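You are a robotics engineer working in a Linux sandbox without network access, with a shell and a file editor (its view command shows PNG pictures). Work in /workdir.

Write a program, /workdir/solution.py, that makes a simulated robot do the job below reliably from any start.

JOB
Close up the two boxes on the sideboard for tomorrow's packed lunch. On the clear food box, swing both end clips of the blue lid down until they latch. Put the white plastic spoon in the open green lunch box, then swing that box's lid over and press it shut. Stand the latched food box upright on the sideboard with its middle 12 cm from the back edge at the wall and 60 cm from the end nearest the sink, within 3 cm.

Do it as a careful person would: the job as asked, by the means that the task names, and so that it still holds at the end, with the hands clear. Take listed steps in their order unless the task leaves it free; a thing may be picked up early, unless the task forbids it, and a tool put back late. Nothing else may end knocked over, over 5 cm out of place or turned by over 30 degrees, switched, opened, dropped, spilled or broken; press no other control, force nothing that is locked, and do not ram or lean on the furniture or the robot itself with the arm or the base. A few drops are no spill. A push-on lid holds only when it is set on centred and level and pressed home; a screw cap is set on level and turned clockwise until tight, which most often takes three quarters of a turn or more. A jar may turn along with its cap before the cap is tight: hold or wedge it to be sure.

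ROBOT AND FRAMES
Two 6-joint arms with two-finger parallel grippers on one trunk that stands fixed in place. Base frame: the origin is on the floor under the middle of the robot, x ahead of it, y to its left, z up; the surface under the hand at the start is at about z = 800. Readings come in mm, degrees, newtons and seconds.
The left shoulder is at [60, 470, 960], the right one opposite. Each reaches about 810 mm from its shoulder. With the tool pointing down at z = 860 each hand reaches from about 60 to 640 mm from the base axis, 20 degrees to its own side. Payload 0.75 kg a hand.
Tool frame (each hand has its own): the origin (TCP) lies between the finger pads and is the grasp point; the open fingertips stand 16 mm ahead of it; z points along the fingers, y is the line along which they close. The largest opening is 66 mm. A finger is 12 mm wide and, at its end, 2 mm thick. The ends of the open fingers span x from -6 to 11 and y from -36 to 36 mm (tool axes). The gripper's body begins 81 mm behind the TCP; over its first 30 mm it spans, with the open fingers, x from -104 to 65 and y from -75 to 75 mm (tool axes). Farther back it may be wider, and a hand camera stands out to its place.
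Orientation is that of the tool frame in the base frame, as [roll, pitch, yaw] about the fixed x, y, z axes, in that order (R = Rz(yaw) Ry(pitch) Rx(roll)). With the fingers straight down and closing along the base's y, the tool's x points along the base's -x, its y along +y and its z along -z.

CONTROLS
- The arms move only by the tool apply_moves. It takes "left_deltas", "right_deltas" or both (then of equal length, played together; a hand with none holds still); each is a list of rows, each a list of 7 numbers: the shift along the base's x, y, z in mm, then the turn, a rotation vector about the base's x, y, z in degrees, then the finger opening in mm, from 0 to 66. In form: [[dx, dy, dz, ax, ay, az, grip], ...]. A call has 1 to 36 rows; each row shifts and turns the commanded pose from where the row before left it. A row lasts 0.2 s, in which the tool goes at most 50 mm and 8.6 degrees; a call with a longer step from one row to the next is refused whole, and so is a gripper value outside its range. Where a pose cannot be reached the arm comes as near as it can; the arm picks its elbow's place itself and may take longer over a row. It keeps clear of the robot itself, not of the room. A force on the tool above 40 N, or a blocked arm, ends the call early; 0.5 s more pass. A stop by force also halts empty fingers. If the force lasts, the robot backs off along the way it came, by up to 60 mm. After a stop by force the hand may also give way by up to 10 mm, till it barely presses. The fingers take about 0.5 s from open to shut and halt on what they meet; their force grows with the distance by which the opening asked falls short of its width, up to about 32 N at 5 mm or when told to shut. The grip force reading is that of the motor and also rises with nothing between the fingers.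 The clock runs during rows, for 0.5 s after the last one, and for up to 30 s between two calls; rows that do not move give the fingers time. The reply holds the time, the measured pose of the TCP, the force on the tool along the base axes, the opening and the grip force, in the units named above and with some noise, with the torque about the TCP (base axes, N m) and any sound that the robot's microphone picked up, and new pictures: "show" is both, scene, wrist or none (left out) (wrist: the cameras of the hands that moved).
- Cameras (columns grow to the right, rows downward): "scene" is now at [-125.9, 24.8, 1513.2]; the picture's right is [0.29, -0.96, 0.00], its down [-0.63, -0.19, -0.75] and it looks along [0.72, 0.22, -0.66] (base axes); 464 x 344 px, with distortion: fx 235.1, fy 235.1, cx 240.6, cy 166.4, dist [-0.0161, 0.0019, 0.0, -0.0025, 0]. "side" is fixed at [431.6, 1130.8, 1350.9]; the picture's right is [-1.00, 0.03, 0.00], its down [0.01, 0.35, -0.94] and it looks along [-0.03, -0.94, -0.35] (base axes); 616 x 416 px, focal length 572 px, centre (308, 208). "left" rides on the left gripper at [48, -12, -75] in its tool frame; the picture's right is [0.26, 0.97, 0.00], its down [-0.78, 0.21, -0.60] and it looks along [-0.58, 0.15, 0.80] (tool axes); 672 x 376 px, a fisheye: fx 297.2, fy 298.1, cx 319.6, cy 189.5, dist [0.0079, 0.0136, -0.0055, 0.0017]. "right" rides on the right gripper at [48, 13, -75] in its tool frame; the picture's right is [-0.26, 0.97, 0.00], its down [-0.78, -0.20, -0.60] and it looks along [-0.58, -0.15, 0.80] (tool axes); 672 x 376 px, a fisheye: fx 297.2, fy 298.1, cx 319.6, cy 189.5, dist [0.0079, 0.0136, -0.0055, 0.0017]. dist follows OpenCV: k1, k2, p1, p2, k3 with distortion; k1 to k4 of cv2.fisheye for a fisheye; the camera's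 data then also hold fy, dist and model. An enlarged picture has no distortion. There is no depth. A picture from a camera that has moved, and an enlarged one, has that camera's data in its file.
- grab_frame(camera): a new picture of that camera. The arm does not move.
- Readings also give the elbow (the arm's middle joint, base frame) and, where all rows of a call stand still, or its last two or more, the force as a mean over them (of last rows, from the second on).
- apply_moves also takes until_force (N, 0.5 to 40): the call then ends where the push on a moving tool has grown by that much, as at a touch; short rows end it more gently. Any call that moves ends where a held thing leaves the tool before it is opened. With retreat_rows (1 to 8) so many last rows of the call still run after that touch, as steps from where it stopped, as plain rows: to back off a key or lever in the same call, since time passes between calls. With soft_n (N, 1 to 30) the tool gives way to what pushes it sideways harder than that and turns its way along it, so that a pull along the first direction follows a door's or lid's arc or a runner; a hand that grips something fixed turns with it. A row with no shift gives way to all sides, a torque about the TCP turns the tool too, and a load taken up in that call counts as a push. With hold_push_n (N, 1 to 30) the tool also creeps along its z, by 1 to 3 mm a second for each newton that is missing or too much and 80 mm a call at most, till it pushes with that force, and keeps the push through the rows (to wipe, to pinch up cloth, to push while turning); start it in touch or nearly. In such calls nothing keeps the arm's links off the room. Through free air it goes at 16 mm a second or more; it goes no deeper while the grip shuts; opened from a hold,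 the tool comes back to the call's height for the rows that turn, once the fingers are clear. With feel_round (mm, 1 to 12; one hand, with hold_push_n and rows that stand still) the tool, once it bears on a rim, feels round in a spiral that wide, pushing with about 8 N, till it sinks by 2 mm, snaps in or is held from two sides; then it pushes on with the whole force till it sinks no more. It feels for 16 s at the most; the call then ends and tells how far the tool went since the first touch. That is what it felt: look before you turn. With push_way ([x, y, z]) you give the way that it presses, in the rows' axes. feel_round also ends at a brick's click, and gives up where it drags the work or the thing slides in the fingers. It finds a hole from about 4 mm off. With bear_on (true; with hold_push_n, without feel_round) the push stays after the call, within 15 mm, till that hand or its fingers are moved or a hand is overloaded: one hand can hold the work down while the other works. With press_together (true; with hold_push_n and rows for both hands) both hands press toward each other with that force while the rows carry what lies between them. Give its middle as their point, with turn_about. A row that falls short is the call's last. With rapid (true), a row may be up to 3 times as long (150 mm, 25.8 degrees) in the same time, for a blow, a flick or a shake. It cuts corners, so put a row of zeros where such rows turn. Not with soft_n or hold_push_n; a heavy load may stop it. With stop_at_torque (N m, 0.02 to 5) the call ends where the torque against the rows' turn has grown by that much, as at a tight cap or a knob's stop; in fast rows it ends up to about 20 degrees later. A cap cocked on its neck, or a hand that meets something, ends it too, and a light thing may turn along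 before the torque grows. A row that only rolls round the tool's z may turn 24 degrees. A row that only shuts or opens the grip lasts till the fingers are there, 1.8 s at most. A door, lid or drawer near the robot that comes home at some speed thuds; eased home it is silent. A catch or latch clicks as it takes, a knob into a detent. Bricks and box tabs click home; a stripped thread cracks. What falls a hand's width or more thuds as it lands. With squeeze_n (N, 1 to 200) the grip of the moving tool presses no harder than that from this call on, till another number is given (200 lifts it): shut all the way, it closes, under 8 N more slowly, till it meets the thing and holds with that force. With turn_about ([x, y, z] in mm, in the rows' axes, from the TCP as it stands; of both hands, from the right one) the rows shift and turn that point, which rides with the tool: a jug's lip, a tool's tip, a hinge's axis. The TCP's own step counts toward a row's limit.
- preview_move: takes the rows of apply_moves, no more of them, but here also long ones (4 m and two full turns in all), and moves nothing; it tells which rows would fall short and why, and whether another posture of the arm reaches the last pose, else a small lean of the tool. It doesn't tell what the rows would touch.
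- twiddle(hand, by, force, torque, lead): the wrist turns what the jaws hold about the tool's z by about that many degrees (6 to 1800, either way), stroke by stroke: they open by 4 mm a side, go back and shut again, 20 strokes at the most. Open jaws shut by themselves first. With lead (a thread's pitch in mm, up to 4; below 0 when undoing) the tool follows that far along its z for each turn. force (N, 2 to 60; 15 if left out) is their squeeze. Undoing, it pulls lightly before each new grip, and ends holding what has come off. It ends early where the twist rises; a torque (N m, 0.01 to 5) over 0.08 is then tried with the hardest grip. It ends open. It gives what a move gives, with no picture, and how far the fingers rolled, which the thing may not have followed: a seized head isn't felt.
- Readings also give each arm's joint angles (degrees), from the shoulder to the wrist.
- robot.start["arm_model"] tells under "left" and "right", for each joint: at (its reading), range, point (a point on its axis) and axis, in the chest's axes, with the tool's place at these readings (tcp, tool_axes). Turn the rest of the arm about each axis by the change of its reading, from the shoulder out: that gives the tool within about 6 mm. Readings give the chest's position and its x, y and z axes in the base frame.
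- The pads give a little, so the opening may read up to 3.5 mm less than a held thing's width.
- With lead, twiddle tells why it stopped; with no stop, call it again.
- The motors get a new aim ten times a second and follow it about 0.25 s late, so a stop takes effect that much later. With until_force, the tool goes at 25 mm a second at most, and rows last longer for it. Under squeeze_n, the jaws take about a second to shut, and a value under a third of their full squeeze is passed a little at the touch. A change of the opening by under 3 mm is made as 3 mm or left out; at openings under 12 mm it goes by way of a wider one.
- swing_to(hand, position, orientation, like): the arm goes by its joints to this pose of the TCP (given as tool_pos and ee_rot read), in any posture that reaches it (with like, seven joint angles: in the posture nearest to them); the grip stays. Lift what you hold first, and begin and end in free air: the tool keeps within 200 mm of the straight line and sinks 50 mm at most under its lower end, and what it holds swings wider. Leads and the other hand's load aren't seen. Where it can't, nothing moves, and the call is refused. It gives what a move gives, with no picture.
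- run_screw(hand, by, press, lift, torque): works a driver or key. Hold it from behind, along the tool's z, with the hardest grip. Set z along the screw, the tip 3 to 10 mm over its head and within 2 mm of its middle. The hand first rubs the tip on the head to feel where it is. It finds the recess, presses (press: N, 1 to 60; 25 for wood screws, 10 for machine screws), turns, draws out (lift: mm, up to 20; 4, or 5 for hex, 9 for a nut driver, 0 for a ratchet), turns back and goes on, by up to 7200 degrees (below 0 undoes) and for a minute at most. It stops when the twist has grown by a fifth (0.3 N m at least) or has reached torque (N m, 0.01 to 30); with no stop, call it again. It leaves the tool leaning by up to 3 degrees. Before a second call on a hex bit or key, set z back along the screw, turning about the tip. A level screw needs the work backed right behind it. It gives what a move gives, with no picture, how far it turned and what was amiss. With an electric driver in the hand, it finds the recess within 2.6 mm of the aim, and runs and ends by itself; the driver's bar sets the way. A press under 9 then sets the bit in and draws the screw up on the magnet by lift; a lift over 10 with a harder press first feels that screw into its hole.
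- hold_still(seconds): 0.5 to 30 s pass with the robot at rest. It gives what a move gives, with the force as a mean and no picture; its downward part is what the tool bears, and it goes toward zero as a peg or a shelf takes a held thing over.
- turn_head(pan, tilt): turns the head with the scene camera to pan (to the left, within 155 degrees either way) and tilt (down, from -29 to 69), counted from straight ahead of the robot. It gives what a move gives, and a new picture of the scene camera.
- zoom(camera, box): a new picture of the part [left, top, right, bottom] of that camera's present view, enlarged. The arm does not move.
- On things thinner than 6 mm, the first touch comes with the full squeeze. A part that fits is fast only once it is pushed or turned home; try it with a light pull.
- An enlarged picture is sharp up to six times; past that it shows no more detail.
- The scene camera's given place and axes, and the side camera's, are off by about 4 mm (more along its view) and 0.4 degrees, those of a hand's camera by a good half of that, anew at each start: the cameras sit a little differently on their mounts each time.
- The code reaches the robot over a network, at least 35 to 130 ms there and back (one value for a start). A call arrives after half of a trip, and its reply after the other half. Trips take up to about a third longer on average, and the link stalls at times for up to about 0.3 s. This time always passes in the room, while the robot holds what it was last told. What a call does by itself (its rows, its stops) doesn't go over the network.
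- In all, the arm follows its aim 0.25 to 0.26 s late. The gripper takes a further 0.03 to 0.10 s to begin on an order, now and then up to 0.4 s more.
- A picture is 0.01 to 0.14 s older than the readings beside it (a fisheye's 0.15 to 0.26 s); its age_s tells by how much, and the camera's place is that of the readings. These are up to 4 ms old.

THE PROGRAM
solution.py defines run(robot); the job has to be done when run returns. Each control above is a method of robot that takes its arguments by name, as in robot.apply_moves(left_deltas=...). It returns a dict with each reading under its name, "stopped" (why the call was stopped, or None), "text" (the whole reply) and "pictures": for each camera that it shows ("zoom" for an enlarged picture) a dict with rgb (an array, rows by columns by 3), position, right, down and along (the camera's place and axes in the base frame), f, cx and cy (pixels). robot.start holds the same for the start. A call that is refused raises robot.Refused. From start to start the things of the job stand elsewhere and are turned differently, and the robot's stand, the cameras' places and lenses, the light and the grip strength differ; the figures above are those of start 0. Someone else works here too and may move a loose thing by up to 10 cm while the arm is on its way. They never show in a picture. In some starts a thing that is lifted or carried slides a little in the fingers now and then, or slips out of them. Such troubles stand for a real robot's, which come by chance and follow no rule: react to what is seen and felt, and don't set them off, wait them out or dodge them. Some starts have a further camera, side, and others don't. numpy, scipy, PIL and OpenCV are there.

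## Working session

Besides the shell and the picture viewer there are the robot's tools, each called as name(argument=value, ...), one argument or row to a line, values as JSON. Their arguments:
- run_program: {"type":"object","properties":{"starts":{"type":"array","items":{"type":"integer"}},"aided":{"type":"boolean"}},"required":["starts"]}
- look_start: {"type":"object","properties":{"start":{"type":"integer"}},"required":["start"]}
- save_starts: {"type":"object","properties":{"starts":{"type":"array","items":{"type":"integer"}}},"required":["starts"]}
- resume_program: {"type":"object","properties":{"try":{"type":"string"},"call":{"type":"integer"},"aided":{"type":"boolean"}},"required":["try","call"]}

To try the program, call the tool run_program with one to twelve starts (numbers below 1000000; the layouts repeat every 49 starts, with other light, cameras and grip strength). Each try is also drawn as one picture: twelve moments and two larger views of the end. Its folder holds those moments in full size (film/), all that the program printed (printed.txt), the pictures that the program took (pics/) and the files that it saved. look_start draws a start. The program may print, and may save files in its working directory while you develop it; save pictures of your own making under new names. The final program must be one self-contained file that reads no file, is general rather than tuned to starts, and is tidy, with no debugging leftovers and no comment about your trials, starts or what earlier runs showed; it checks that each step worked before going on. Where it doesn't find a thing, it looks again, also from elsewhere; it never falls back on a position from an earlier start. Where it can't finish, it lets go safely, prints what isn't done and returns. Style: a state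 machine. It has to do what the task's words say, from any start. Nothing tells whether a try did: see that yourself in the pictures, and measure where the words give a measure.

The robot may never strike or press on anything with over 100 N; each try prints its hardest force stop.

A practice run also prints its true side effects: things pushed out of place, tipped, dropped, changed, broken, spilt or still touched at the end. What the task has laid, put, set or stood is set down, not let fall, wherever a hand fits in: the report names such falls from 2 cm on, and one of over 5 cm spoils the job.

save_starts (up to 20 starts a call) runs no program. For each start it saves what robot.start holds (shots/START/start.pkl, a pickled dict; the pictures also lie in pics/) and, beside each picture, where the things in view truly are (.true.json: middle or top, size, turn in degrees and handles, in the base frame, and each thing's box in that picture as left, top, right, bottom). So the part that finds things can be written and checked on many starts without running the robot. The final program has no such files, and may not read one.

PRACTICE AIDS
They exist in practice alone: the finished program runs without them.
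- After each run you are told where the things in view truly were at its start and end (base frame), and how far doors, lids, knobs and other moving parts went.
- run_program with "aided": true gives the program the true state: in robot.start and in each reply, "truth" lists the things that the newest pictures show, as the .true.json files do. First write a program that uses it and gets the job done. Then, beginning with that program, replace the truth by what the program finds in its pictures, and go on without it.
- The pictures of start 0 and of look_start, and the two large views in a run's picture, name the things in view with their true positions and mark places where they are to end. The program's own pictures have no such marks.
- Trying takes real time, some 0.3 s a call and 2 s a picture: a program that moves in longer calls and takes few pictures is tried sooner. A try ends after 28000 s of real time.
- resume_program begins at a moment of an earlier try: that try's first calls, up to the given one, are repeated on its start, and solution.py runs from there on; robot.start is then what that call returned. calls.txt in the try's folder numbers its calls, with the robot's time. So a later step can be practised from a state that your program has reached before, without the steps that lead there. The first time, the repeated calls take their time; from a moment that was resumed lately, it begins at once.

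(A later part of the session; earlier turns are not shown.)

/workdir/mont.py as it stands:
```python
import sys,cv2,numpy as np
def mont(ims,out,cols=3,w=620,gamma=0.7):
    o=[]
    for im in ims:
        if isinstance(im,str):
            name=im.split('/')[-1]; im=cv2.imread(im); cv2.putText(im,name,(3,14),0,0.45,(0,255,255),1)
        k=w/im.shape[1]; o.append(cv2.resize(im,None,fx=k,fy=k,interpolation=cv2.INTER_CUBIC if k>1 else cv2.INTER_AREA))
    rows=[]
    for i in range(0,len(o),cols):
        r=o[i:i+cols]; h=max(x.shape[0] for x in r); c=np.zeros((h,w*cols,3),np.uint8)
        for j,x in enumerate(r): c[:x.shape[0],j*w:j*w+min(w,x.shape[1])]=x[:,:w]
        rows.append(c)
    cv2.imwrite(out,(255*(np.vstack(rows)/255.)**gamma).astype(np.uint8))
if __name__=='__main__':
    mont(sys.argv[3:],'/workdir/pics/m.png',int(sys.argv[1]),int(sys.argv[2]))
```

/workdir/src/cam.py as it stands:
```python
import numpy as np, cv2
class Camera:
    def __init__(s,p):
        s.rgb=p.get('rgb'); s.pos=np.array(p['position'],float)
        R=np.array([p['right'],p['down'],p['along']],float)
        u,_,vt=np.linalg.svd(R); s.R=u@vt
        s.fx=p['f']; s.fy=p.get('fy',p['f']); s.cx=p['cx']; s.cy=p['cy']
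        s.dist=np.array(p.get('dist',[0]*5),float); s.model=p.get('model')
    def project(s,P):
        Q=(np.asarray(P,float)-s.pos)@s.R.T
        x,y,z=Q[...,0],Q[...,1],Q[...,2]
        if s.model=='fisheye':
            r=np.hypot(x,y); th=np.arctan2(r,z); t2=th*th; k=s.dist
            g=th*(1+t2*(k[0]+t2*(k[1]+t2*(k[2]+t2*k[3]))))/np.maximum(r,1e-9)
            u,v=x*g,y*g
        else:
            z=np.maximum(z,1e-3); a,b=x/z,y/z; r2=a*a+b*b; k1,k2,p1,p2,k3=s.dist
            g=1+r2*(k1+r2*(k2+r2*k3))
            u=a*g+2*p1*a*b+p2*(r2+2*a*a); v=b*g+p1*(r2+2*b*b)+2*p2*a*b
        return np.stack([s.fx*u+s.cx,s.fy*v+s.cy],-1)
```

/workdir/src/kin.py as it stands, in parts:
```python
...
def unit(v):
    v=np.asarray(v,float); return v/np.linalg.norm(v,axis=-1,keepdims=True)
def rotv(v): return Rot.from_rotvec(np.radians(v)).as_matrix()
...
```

```bash
cd /workdir; cat > fit0.py <<'E'
exec(open('src/cam.py').read()); exec(open('src/kin.py').read())
import pickle
from scipy.optimize import least_squares
from mont import mont
np.set_printoptions(suppress=True,linewidth=200,precision=1)
def ring(hx,hy,r,z,cy=0,n=6):
    a=np.radians(np.linspace(0,90,n)); o=[]
    for k,(sx,sy) in enumerate(((1,1),(-1,1),(-1,-1),(1,-1))):
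        b=a+k*np.pi/2; o.append(np.c_[sx*(hx-r)+r*np.cos(b),cy+sy*(hy-r)+r*np.sin(b),np.full(n,z)])
    return np.vstack(o)
def block(x0,x1,y0,y1,z0,z1): return np.array([[x,y,z] for x in(x0,x1) for y in(y0,y1) for z in(z0,z1)],float)
def place(P,x,y,yaw): return P@rotv([0,0,yaw]).T+[x,y,800]
def lunch(s,x,y,yaw,a):
    body=np.vstack([ring(s[0],s[1],s[2],s[3],s[4]),ring(s[5],s[6],s[7],5,s[4]),ring(s[5]-s[8],s[6]-s[8],s[7]-s[8],0,s[4])])
    lid=np.vstack([ring(s[0],s[1],s[2],s[9],s[4]),ring(s[10],s[11],s[2],s[12],s[4]),ring(s[10]-.3*s[13],s[11]-.3*s[13],s[2]-.3*s[13],s[14]*.7+s[12]*.3,s[4]),ring(s[10]-s[13],s[11]-s[13],s[2]-s[13],s[14],s[4])])
    tab=block(-27,27,s[4]-s[1]-6,s[4]-s[1],47,53)
    piv=np.array([0,71,44.]); T=rotv([-a,0,0])
    return [place(p,x,y,yaw) for p in(body,(lid-piv)@T.T+piv,(tab-piv)@T.T+piv)]
def food(s,x,y,yaw,a,b):
    lid=np.vstack([ring(s[0],s[1],s[2],s[3]),ring(s[0],s[1],s[2],s[4]),ring(s[0]-.3*s[5],s[1]-.3*s[5],s[2]-.3*s[5],s[4]*.3+s[6]*.7),ring(s[0]-s[5],s[1]-s[5],s[2]-s[5],s[6])])
    o=[lid]
    for ang,k in((a,180),(b,0)):
        c=block(-1,1,-s[7],s[7],-s[8],1)@rotv([0,-ang,0]).T+[86.5,0,63]
        o.append(c@rotv([0,0,k]).T)
    return [place(p,x,y,yaw) for p in o]
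def cmask(rgb,c):
    f=cv2.GaussianBlur(rgb.astype(np.float32),(0,0),0.8); o=np.delete(f,c,2).max(2)
    m=((f[...,c]-o)/(f[...,c]+8)>0.2).astype(np.uint8)
    n,lab,st,_=cv2.connectedComponentsWithStats(m)
    return (st[:,4]>150)[lab]&(lab>0)
def outline(parts,eye,step=4):
    z=unit(np.vstack(parts).mean(0)-eye); x=unit(np.cross(z,[.3,.2,1])); B=np.array([x,np.cross(z,x),z])
    def flat(P): Q=(P-eye)@B.T; return (1000*Q[:,:2]/np.maximum(Q[:,2:],1)).astype(np.float32)
    H=[cv2.convexHull(flat(p),returnPoints=False).ravel() for p in parts]; out=[]
    for k,(p,h) in enumerate(zip(parts,H)):
        S=[(i,j,t) for i,j in zip(h,np.roll(h,-1)) for t in np.arange(0,1,step/max(step,np.linalg.norm(p[i]-p[j])))]
        i,j,t=map(np.array,zip(*S)); uv=flat(p[i]+(p[j]-p[i])*t[:,None]); keep=np.ones(len(t),bool)
        for m,(o,g) in enumerate(zip(parts,H)):
            if m!=k: poly=flat(o)[g]; keep&=[cv2.pointPolygonTest(poly,(float(a),float(b)),True)<-3 for a,b in uv]
        out.append((i[keep],j[keep],t[keep,None]))
    return out
def pts(parts,O): return np.vstack([p[i]+(p[j]-p[i])*t for p,(i,j,t) in zip(parts,O)])
from scipy.ndimage import map_coordinates,binary_fill_holes
def sdf(m):
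    m=binary_fill_holes(m).astype(np.uint8); return cv2.distanceTransform(1-m,cv2.DIST_L2,5)-cv2.distanceTransform(m,cv2.DIST_L2,5)+m-.5
def look(S,uv): return map_coordinates(S,[uv[:,1]-.5,uv[:,0]-.5],order=1,mode='nearest')
if __name__=='__main__':
  for name,model,c,s0,ks in(('lunch box',lunch,1,[105,66,22,43,3,98,59,18,4,45,103,64,68,9,77],(1,4)),('food box',food,2,[85,49,24,51,62,5,68,23,24],(0,3))):
    views=[]
    for run in('009_start0','009_start2','009_start31'):
        L=pickle.load(open(f'runs/{run}/log.pkl','rb')); T={t['name']:t for t in L[0][1]['truth']}[name]
        Z=[r['pictures']['zoom'] for t,r in L[1:] if t[0]=='zoom']
        for k in ks: C=Camera(Z[k]); views.append((C,sdf(cmask(C.rgb,c)),[*T['centre'][:2],T['yaw']]+([105] if c==1 else [100,100])))
    ns=len(s0); x=np.r_[s0,np.zeros(3*len(views))]
    def P(x,k): v=views[k]; e=x[ns+3*k:ns+3*k+3]; return model(x[:ns],v[2][0]+e[0],v[2][1]+e[1],v[2][2]+e[2],*v[2][3:])
    for it in range(4):
        O=[outline(P(x,k),v[0].pos) for k,v in enumerate(views)]
        K=[]
        for k,v in enumerate(views):
            uv=v[0].project(pts(P(x,k),O[k])); K.append((uv>5).all(1)&(uv<np.array(v[1].shape[::-1])-5).all(1))
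        f=lambda x:np.concatenate([look(v[1],v[0].project(pts(P(x,k),O[k])))[K[k]] for k,v in enumerate(views)]+[(x[:ns]-s0)*(.5 if it else 30)])
        r=least_squares(f,x,loss='cauchy' if it>0 else 'soft_l1',f_scale=1,max_nfev=15); x=r.x
    print(name,x[:ns],np.median(np.abs(r.fun))); print(x[ns:].reshape(-1,3))
    ims=[]
    for k,v in enumerate(views[:4]):
        im=v[0].rgb[:,:,::-1].copy()
        for u in v[0].project(pts(P(x,k),O[k])): cv2.circle(im,(int(u[0]),int(u[1])),1,(0,0,255),-1)
        ims.append(im)
    globals()['ims%d'%c]=ims
  mont(ims1+ims2,'pics/m.png',4,470)
E
time python3 fit0.py
```

```text
lunch box [104.5  67.2  19.4  45.3  -0.6  96.3  59.9  20.9   3.   44.9  93.6  66.3  68.3   8.4  77.6] 0.8041605353355408
[[  4.6  -4.2   0.3]
 [  2.  -14.    0.2]
 [ -3.   -0.9  -0.2]
 [  3.9   2.7  -0. ]
 [ -0.3  -5.8   0.6]
 [ -2.3  -0.6   0.4]]
food box [84.9 49.6 29.6 51.8 64.2  8.  67.9 25.3 22.1] 0.3590800166130066
[[  4.4  -2.1  -0.4]
 [  1.7 -29.6   0. ]
 [ -3.3   1.4  -0.4]
 [  5.    6.3   0. ]
 [  2.8  -3.9   0. ]
 [ -0.4  -6.1  -0.1]]
real	0m9.208s
user	0m16.345s
sys	0m0.243s
```

View /workdir/pics/m.png

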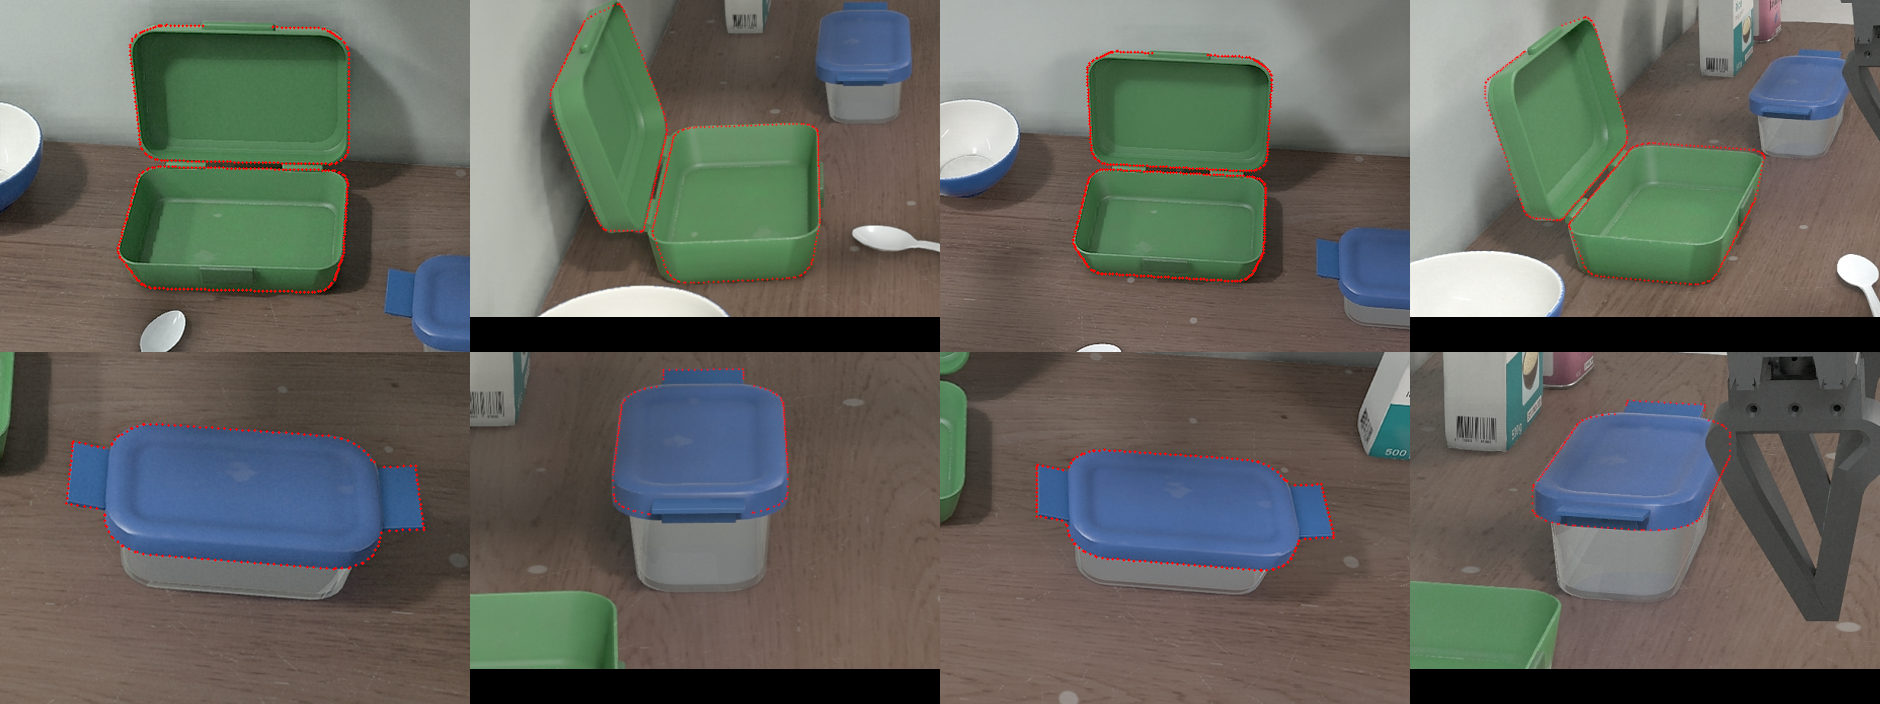

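```bash
cd /workdir; cat > grip0.py <<'E'
from fit0 import *
def finger(g,s):
    P=np.vstack([block(-3,10,0,2.5,16,16),block(-18,26,0,21,-42,-42),block(-18,26,0,22,-62,-62)])
    P[:,1]=s*(P[:,1]+g/2); return P
def carriage(g,s):
    P=block(-16,24,-10,22,-84,-60); P[:,1]=s*(P[:,1]+g/2); return P
def hand_parts(g,s):
    return [finger(g,1),finger(g,-1),carriage(g,1),carriage(g,-1),block(-22,32,-75,75,-108,-81),block(-104,-55,-23,23,-118,-78),block(-60,-20,-12,12,-118,-98),block(38,65,-s*12-10,-s*12+10,-98,-74),block(-28,28,-28,28,-200,-108)]
def draw(im,C,parts,k=1):
    for P in parts:
        O=outline([P],C.pos); uv=C.project(pts([P],O))*k
        cv2.polylines(im,[np.round(uv).astype(np.int32)],True,(0,0,255),1)
def pose(r,h): return np.array(r[h+'_tool_pos']),Rot.from_euler('xyz',r[h+'_ee_rot'],degrees=True).as_matrix()
if __name__=='__main__':
  L=pickle.load(open('runs/008_start0/log.pkl','rb')); ims=[]; last=None
  for t,r in L:
    if 't' in r: last=r
    if 'zoom' in r['pictures'] and len(ims)<4:
        C=Camera(r['pictures']['zoom']); p,R=pose(last,'left'); im=cv2.resize(C.rgb[:,:,::-1],None,fx=2.4,fy=2.4,interpolation=cv2.INTER_CUBIC)
        draw(im,C,[P@R.T+p for P in hand_parts(last['left_finger_gap'],1)],2.4)
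        ims.append(im[150:820,380:1100].copy())
  L=pickle.load(open('runs/006_start0/log.pkl','rb'))
  for i in (4,6):
    r=L[i][1]; C=Camera(r['pictures']['right']); p,R=pose(r,'right'); im=C.rgb[:,:,::-1].copy()
    draw(im,C,[P@R.T+p for P in hand_parts(r['right_finger_gap'],-1)[:4]]); ims.append(im)
  mont(ims,'pics/m.png',3,620,0.6)
E
python3 grip0.py
```

```text
(no output)
```

View /workdir/pics/m.png

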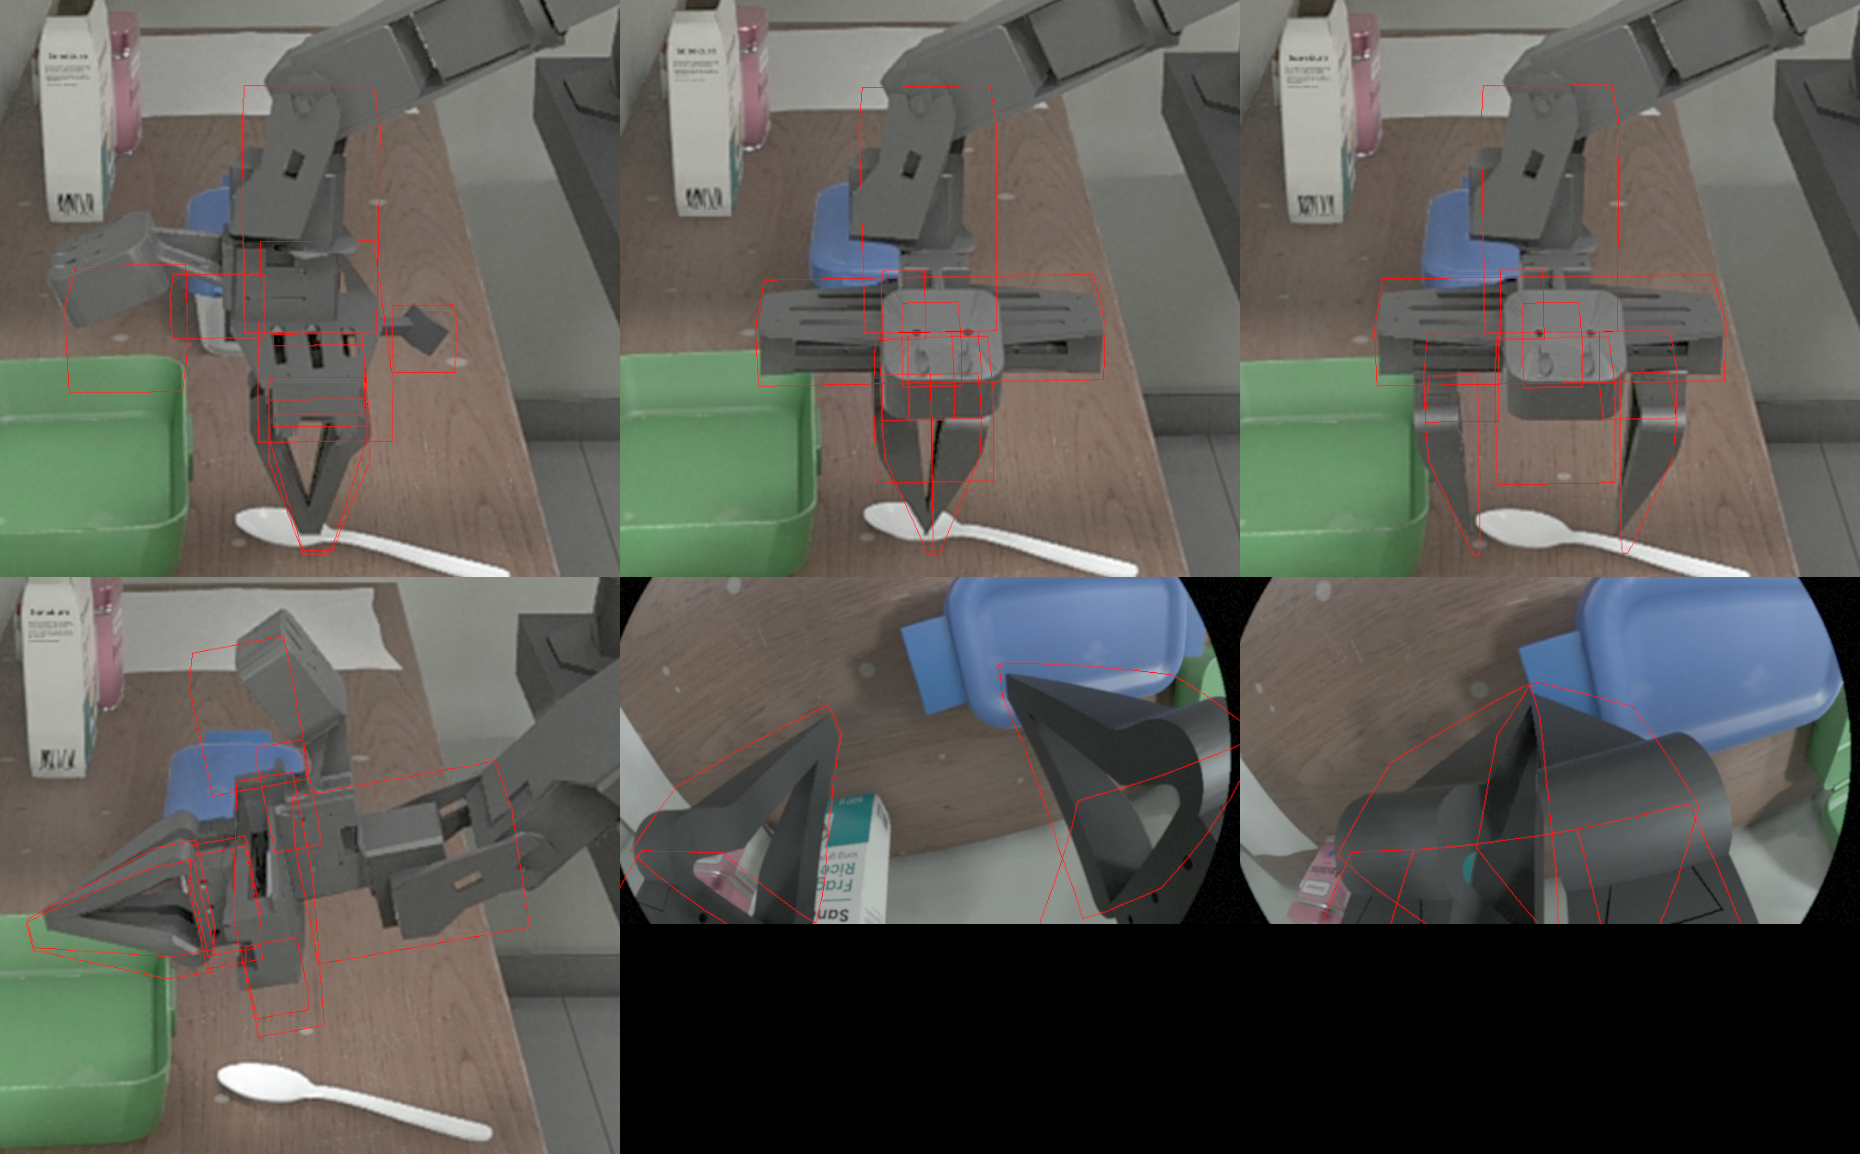

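```bash
cd /workdir; cat > fit1.py <<'E'
from grip0 import *
SL=[104.5,67.2,20,44,-0.6,96.3,59.9,20.9,3,44.9,101,65,68.3,8.4,77.6]; SF=[84.9,49.6,28,51.8,64.2,8,67.9,25.3,22.1]
def occl(C,parts):
    m=np.zeros(C.rgb.shape[:2],np.uint8)
    for P in parts:
        uv=C.project(pts([P],outline([P],C.pos))); cv2.fillPoly(m,[np.round(uv).astype(np.int32)],1)
    yy,xx=np.mgrid[:m.shape[0],:m.shape[1]]; m[np.hypot(xx-C.cx,yy-C.cy)>325]=1; m[:1]=m[-1:]=1
    return cv2.dilate(m,np.ones((21,21),np.uint8))>0
def sdf2(m,occ):
    m=m.astype(np.uint8); edge=(m>cv2.erode(m,np.ones((3,3),np.uint8)))&~occ
    d=cv2.distanceTransform((~edge).astype(np.uint8),cv2.DIST_L2,5); return np.where(m>0,-d,d)-.5
ims=[]
for run in('009_start0','009_start2','009_start31'):
    L=pickle.load(open(f'runs/{run}/log.pkl','rb')); T={t['name']:t for t in L[0][1]['truth']}
    for t,r in L[1:]:
        if 't' in r and t[0]!='grab_frame': last=r
        if t[0]!='grab_frame': continue
        h=t[1]['camera']; C=Camera(r['pictures'][h]); p,R=pose(last,h)
        if h=='right': o=T['food box']; parts=food(SF,*o['centre'][:2],o['yaw'],100,100); c=2
        else: o=T['lunch box']; parts=lunch(SL,*o['centre'][:2],o['yaw'],105); c=1
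        occ=occl(C,[P@R.T+p for P in hand_parts(66,1)[:4]]); S=sdf2(cmask(C.rgb,c),occ)
        x=np.zeros(6); mv=lambda x,P:(P-p-x[:3])@rotv(x[3:])+p
        for it in range(6):
            pp=[mv(x,P) for P in parts]; O=outline(pp,C.pos); X=pts(parts,O); uv=C.project(mv(x,X))
            K=(uv>5).all(1)&(uv<[667,371]).all(1); K[K]=~occ[uv[K,1].astype(int),uv[K,0].astype(int)]; X=X[K]
            s=least_squares(lambda x:np.r_[look(S,C.project(mv(x,X))),x*.2],x,loss='cauchy',f_scale=[10,5,3,1.5,1,1][it],max_nfev=15); x=s.x
        print(run,h,last[h+'_joint angles'],'dp',x[:3],'dr',x[3:],'tool',x[3:]@R,len(X),'%.2f'%np.median(np.abs(s.fun)))
        im=C.rgb[:,:,::-1].copy()
        for u in C.project(mv(x,X)): cv2.circle(im,(int(u[0]),int(u[1])),1,(0,0,255),-1)
        ims.append(im)
mont(ims[20:29],'pics/m.png',3,600)
E
python3 fit1.py
```

```text
009_start0 right [44.6, 20.9, 0.0, 76.2, -2.3, 73.0, 14.8] dp [-0.3 -0.  -0.3] dr [-0.2  2.6 -1.1] tool [-0.9  2.3  1.3] 130 0.50
009_start0 right [30.6, 6.5, 0.0, 123.0, 66.5, 22.3, -86.3] dp [ 3.9  0.4 -0.2] dr [ 2.1 -0.5 -1.9] tool [ 0.9 -2.1  1.8] 120 0.54
009_start0 right [41.6, 4.7, 0.0, 125.2, 16.6, 5.7, -18.5] dp [ 1.7 -3.9 -0.3] dr [ 0.7  2.1 -3.5] tool [1.1 1.1 3.9] 119 0.51
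009_start0 right [46.3, 4.4, 0.0, 106.6, -5.1, 38.5, 69.9] dp [ 0.4 -0.5 -1. ] dr [-0.2  2.4 -2.1] tool [1.7 1.  2.5] 111 0.50
009_start0 right [41.3, -4.8, 0.0, 132.7, -11.2, 3.4, -68.1] dp [-0.2 -4.7 -0.7] dr [ 0.2  0.4 -2.6] tool [0.1 1.7 2. ] 160 0.67
009_start0 left [27.5, 8.2, 0.0, 82.0, -1.4, 82.1, 14.4] dp [ 0.6 -0.2  0.3] dr [ 0.5 -3.4  2.1] tool [-1.5 -3.2 -1.9] 262 0.59
009_start0 left [48.0, -3.2, 0.0, 121.0, -50.2, 34.7, 73.2] dp [-0.9 -0.   0.8] dr [-2.7 -1.  -1. ] tool [ 2.5 -1.5 -1. ] 259 1.31
009_start0 left [32.3, -9.0, 0.0, 137.4, -108.7, 3.9, 113.7] dp [-1.2 -0.5  0.2] dr [-1.6  2.1 -2.4] tool [ 3.3  1.2 -0.5] 283 0.88
009_start0 left [31.3, -8.8, 0.0, 137.7, -109.6, 2.1, 111.7] dp [-7.  -1.1  0. ] dr [-1.6  2.2 -1.8] tool [ 2.9  1.2 -0.8] 299 0.94
009_start0 left [31.0, -10.5, 0.0, 126.7, -1.7, 19.5, 52.1] dp [-0.5  0.4  1.1] dr [-1.2 -1.2  0.2] tool [ 1.4 -0.9 -0.4] 271 0.67
009_start2 right [34.5, 9.2, 0.0, 93.5, -0.8, 67.8, 4.3] dp [-3.8 -0.4  3.4] dr [0.3 1.4 0.9] tool [-1.1  1.1 -0.8] 131 0.32
009_start2 right [13.4, 0.2, 0.0, 131.0, 68.1, 34.4, -100.9] dp [-0.1 -3.9  0.4] dr [ 0.9 -2.1  0. ] tool [ 0.9 -1.8 -1. ] 121 0.42
009_start2 right [32.3, -4.0, 0.0, 137.2, 38.4, 3.6, -40.1] dp [-1.7 -5.3 -0.5] dr [ 0.  -0.   0.4] tool [-0.3 -0.  -0.2] 113 0.24
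009_start2 right [32.5, -6.7, 0.0, 120.9, 6.3, 36.5, 49.0] dp [-3.5 -0.1  0.1] dr [ 0.3 -0.1  0.4] tool [-0.4  0.2 -0.3] 114 0.34
009_start2 right [21.6, -14.7, 0.0, 143.7, 80.0, 14.4, -171.6] dp [ 0.1 -6.8  1.7] dr [ 0.1 -1.3  0.1] tool [ 1.2  0.2 -0.6] 154 0.34
009_start2 left [38.8, 23.9, 0.0, 59.3, -2.9, 89.2, 22.6] dp [ 0.2  6.9 -1.4] dr [-0.2  2.3  2.5] tool [ 0.4  2.1 -2.6] 272 0.93
009_start2 left [61.9, 6.3, 0.0, 109.3, -51.4, 45.5, 82.5] dp [12.7  1.1 -0.1] dr [1.8 2.9 7.4] tool [-6.1  3.2 -4.3] 256 1.14
009_start2 left [39.8, -4.8, 0.0, 140.7, -173.3, 14.9, 171.8] dp [16.6 -0.   1.2] dr [-4.9 -0.6  4.5] tool [-2.2 -3.4 -5.3] 271 0.59
009_start2 left [39.4, -6.0, 0.0, 134.4, -159.1, 1.4, 152.0] dp [21.2 -0.3  0.2] dr [-4.8 -1.1  3.8] tool [-1.7 -3.7 -4.7] 269 0.72
009_start2 left [39.6, -6.0, 0.0, 134.1, -150.1, 1.6, 145.5] dp [22.1 -0.2  8.2] dr [-3.1 -0.1  4.2] tool [-2.1 -1.8 -4.4] 267 0.60
009_start31 right [44.8, 21.2, 0.0, 75.9, -2.7, 73.2, 14.8] dp [-0.5 -0.8 -6.9] dr [-0.2  0.6 -0.7] tool [-0.   0.6  0.7] 129 0.36
009_start31 right [30.7, 6.4, 0.0, 122.9, 66.2, 22.1, -86.1] dp [ 2.   0.2 -0. ] dr [ 0.3  1.  -2.5] tool [1.1 0.3 2.5] 119 0.46
009_start31 right [41.8, 4.8, 0.0, 124.9, 9.5, 5.5, -11.2] dp [ 2.5 -3.8  0.1] dr [-0.1  3.2 -2.9] tool [0.5 2.4 3.5] 120 0.44
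009_start31 right [46.1, 4.1, 0.0, 106.9, -4.5, 38.2, 68.8] dp [ 0.5 -0.2 -0.8] dr [-1.   1.7 -0.8] tool [1.7 0.9 0.9] 112 0.69
009_start31 right [41.7, -4.9, 0.0, 133.1, -18.7, 2.3, -60.1] dp [ 0.  -2.5 -0.1] dr [-1.   1.5 -3. ] tool [-1.4  2.5  2.1] 157 0.61
009_start31 left [29.9, 7.0, 0.0, 82.8, -0.7, 81.9, 16.4] dp [-0.1 -0.4  0.2] dr [-1.6  0.6  0.8] tool [ 1.6  0.1 -1.1] 271 2.64
009_start31 left [32.0, 4.0, 0.0, 89.4, -3.2, 75.5, 18.9] dp [-0.7 -0.1 -0.3] dr [-2.9  1.2  3.3] tool [ 2.4  0.4 -3.9] 266 0.56
009_start31 left [16.6, -12.5, 0.0, 152.1, 130.1, 26.4, -145.2] dp [-0.5  8.5  0.2] dr [-3.4  1.4  5.7] tool [-3.2 -1.1 -5.9] 279 0.66
009_start31 left [31.7, -11.1, 0.0, 117.7, -1.8, 38.9, -37.1] dp [-0.7  1.2  0.3] dr [-3.8  0.9  4.3] tool [-0.2 -1.2 -5.6] 267 0.64
009_start31 left [37.4, -17.6, 0.0, 133.2, -14.9, 20.3, 68.8] dp [-2.1  0.3  0.7] dr [-2.8  1.6  4.6] tool [-0.7 -0.7 -5.5] 262 0.69
```

View /workdir/pics/m.png

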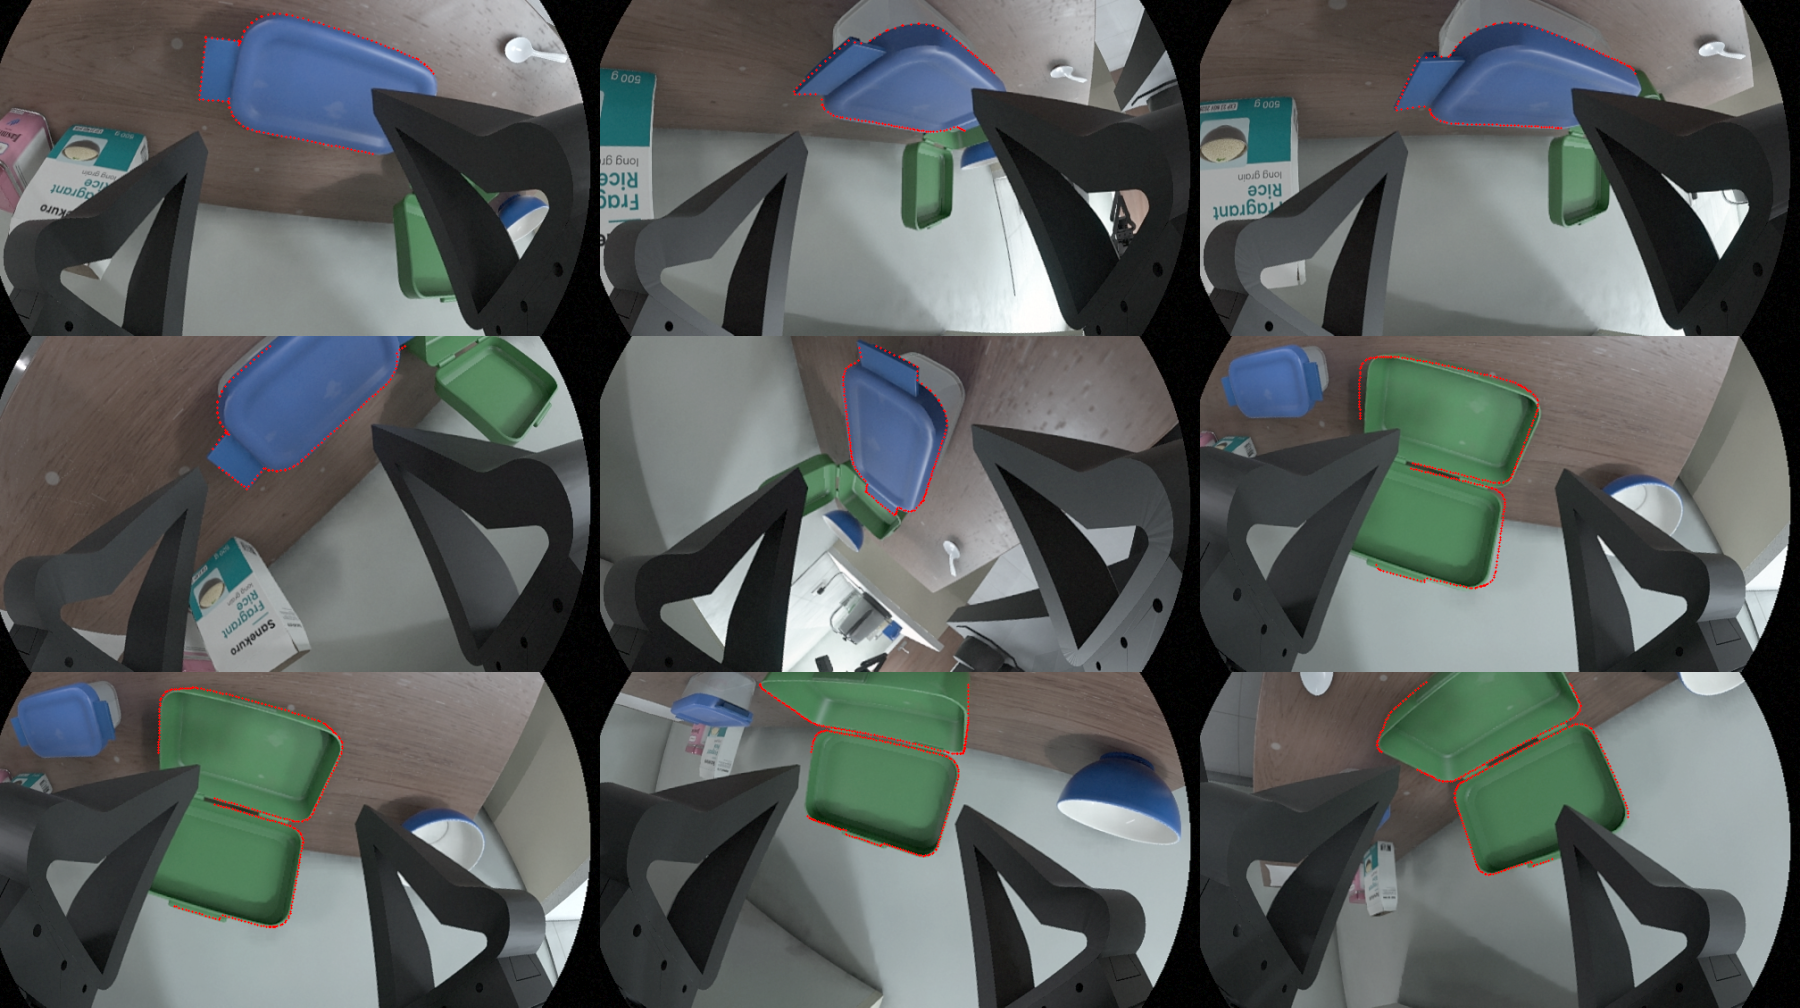

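```bash
cd /workdir; ls; ls src runs; cat src/cam.py src/kin.py src/dev.py
```

```text
exp1.py
fit0.py
fit1.py
grip0.py
mont.py
pics
runs
shots
solution.py
src
start0
t1.py
t2.py
t3.py
tab.py
tab2.py
runs:
002_start1
004_start0
005_start0
006_start0
007_start0
008_start0
009_start0
009_start2
009_start31
010_start14
010_start3

src:
cam.py
dev.py
kin.py
import numpy as np, cv2
class Camera:
    def __init__(s,p):
        s.rgb=p.get('rgb'); s.pos=np.array(p['position'],float)
        R=np.array([p['right'],p['down'],p['along']],float)
        u,_,vt=np.linalg.svd(R); s.R=u@vt
        s.fx=p['f']; s.fy=p.get('fy',p['f']); s.cx=p['cx']; s.cy=p['cy']
        s.dist=np.array(p.get('dist',[0]*5),float); s.model=p.get('model')
    def project(s,P):
        Q=(np.asarray(P,float)-s.pos)@s.R.T
        x,y,z=Q[...,0],Q[...,1],Q[...,2]
        if s.model=='fisheye':
            r=np.hypot(x,y); th=np.arctan2(r,z); t2=th*th; k=s.dist
            g=th*(1+t2*(k[0]+t2*(k[1]+t2*(k[2]+t2*k[3]))))/np.maximum(r,1e-9)
            u,v=x*g,y*g
        else:
            z=np.maximum(z,1e-3); a,b=x/z,y/z; r2=a*a+b*b; k1,k2,p1,p2,k3=s.dist
            g=1+r2*(k1+r2*(k2+r2*k3))
            u=a*g+2*p1*a*b+p2*(r2+2*a*a); v=b*g+p1*(r2+2*b*b)+2*p2*a*b
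        return np.stack([s.fx*u+s.cx,s.fy*v+s.cy],-1)
from scipy.spatial.transform import Rotation as Rot
UPPER, FORE, HAND, UPPER_BEND = 305.85, 300.0, 199.7, 11.23
SH={'left':np.array([60.,470,960]),'right':np.array([60.,-470,960])}
def unit(v):
    v=np.asarray(v,float); return v/np.linalg.norm(v,axis=-1,keepdims=True)
def rotv(v): return Rot.from_rotvec(np.radians(v)).as_matrix()
def vec(R): return np.degrees(Rot.from_matrix(R).as_rotvec())
def tool_R(az,tilt,roll):
    """tool points down, leaning by tilt toward azimuth az; roll 0: tool x toward -az"""
    return rotv([0,0,az])@rotv([0,-tilt,0])@np.diag([-1.,1,-1])@rotv([0,0,roll])
def ik(hand,p,R):
    s=1 if hand=='left' else -1
    w=p-HAND*R[:,2]-SH[hand]
    az=np.arctan2(w[1],w[0]); r=np.hypot(w[0],w[1]); d=np.hypot(r,w[2])
    if d>UPPER+FORE: return None
    a=np.arctan2(r,w[2])-np.arccos((UPPER**2+d*d-FORE**2)/(2*UPPER*d))
    e=np.array([UPPER*np.sin(a),UPPER*np.cos(a)])
    b=np.arctan2(r-e[0],w[2]-e[1])
    rad=np.array([np.cos(az),np.sin(az),0]); side=np.array([-np.sin(az),np.cos(az),0]); up=np.array([0,0,1.])
    f=rad*np.sin(b)+up*np.cos(b); n=np.cross(side,f)
    z=R[:,2]
    q5=np.arccos(np.clip(z@f,-1,1)); q4=np.arctan2(z@side,z@n)
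    k=unit(np.cross(f,z)); x0=np.cross(k,z)
    q6=np.arctan2(R[:,0]@k,R[:,0]@x0)
    q1=np.degrees(a)-UPPER_BEND
    return np.array([-s*np.degrees(az),q1,0,np.degrees(b)-q1,-s*np.degrees(q4),np.degrees(q5),-s*np.degrees(q6)]),d
def fk(hand,q):
    s=1 if hand=='left' else -1
    Rz=rotv([0,0,-s*q[0]]); e=SH[hand]+Rz@rotv([0,q[1]+UPPER_BEND,0])@[0,0,UPPER]
    Rf=Rz@rotv([0,q[1]+q[3],0]); w=e+Rf@[0,0,FORE]
    R4=Rf@rotv([0,0,-s*q[4]]); R=R4@rotv([0,q[5],0])@rotv([0,0,-s*q[6]])
    p=w+HAND*R[:,2]
    ax=np.array([[0,0,-s],Rz[:,1],Rz[:,1],-s*Rf[:,2],R4[:,1],-s*R[:,2]]); pts=np.array([SH[hand],SH[hand],e,w,w,w])
    J=np.hstack([np.cross(ax,p-pts)/1000,ax])
    return p,R,J
import pickle,sys
class Dev:
    def __init__(s,robot):
        s.robot=robot; s.r=robot.start; s.grip={'left':66,'right':66}; s.log=[]; s.n=0; s.T={}
        s.grip={h:min(66,round(s.r[h+'_finger_gap'])) for h in s.grip}
        s.take(s.r,'start')
    def take(s,r,tag=''):
        if 't' in r: s.r=r
        for t in r.get('truth',[]):
            if t['name']=='lid' and t['size'][0]<100: continue
            s.T[t['name']]=t
        s.log.append((tag,{k:v for k,v in r.items()}))
        return r
    def call(s,name,tag='',**kw):
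        s.n+=1
        r=s.take(getattr(s.robot,name)(**kw),(name,kw))
        for line in r['text'].split('\n'):
            if not line.startswith(('left_','right_','t:','chest','head','left joints','right joints')) and name!='zoom': print('   !',line)
        return r
    def pose(s,h):
        return np.array(s.r[h+'_tool_pos']),Rot.from_euler('xyz',s.r[h+'_ee_rot'],degrees=True).as_matrix()
    def rows(s,h,p,R,speed=30,grip=None):
        p0,R0=s.pose(h); dp=np.asarray(p,float)-p0; dv=vec(R@R0.T)
        n=int(max(1,np.ceil(np.linalg.norm(dp)/speed),np.ceil(np.linalg.norm(dv)/7)))
        if grip is not None: s.grip[h]=grip
        return [[*(dp/n),*(dv/n),s.grip[h]]]*n
    def go(s,h,p,R=None,speed=30,grip=None,fix=1,**kw):
        if R is None: R=s.pose(h)[1]
        for i in range(fix+1):
            rows=s.rows(h,p,R,speed,grip)+[[0]*6+[s.grip[h]]]*2
            r=s.call('apply_moves',**{h+'_deltas':[list(map(float,x)) for x in rows]},**kw)
            if r['stopped']: break
        s.show(h,'go %s'%np.round(p))
        return r
    def rel(s,d,n=1,hold=1,tag='',**kw):
        a={h+'_deltas':[[*map(float,np.array(v)/n),0,0,0,s.grip[h]]]*n+[[0]*6+[s.grip[h]]]*hold for h,v in d.items()}
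        r=s.call('apply_moves',**a,**kw)
        for h in d: s.show(h,tag or 'rel %s'%(d[h],))
        return r
    def state(s):
        T=s.T; o=''
        for n,k in(('food box','F'),('lid','lid'),('lunch box','L'),('plastic spoon','S')):
            if n in s.watch: o+=' %s%s y%s t%s'%(k,[int(x) for x in T[n]['centre']],int(T[n]['yaw']),T[n]['tilt'])
        for n,k in(('left food box clip','c-'),('right food box clip','c+'),('lunch box lid','LL')):
            if n in s.watch: o+=' %s %s'%(k,T[n]['now'])
        return o
    watch=('food box','lid','left food box clip','right food box clip')
    def show(s,h,tag):
        r=s.r
        print('#%d'%s.n,h[0],tag,'->',r[h+'_tool_pos'],r[h+'_ee_rot'],'F',r[h+'_force'],'g',r[h+'_finger_gap'],'|',s.state())
    def save(s):
        pickle.dump(s.log,open('log.pkl','wb'))
```

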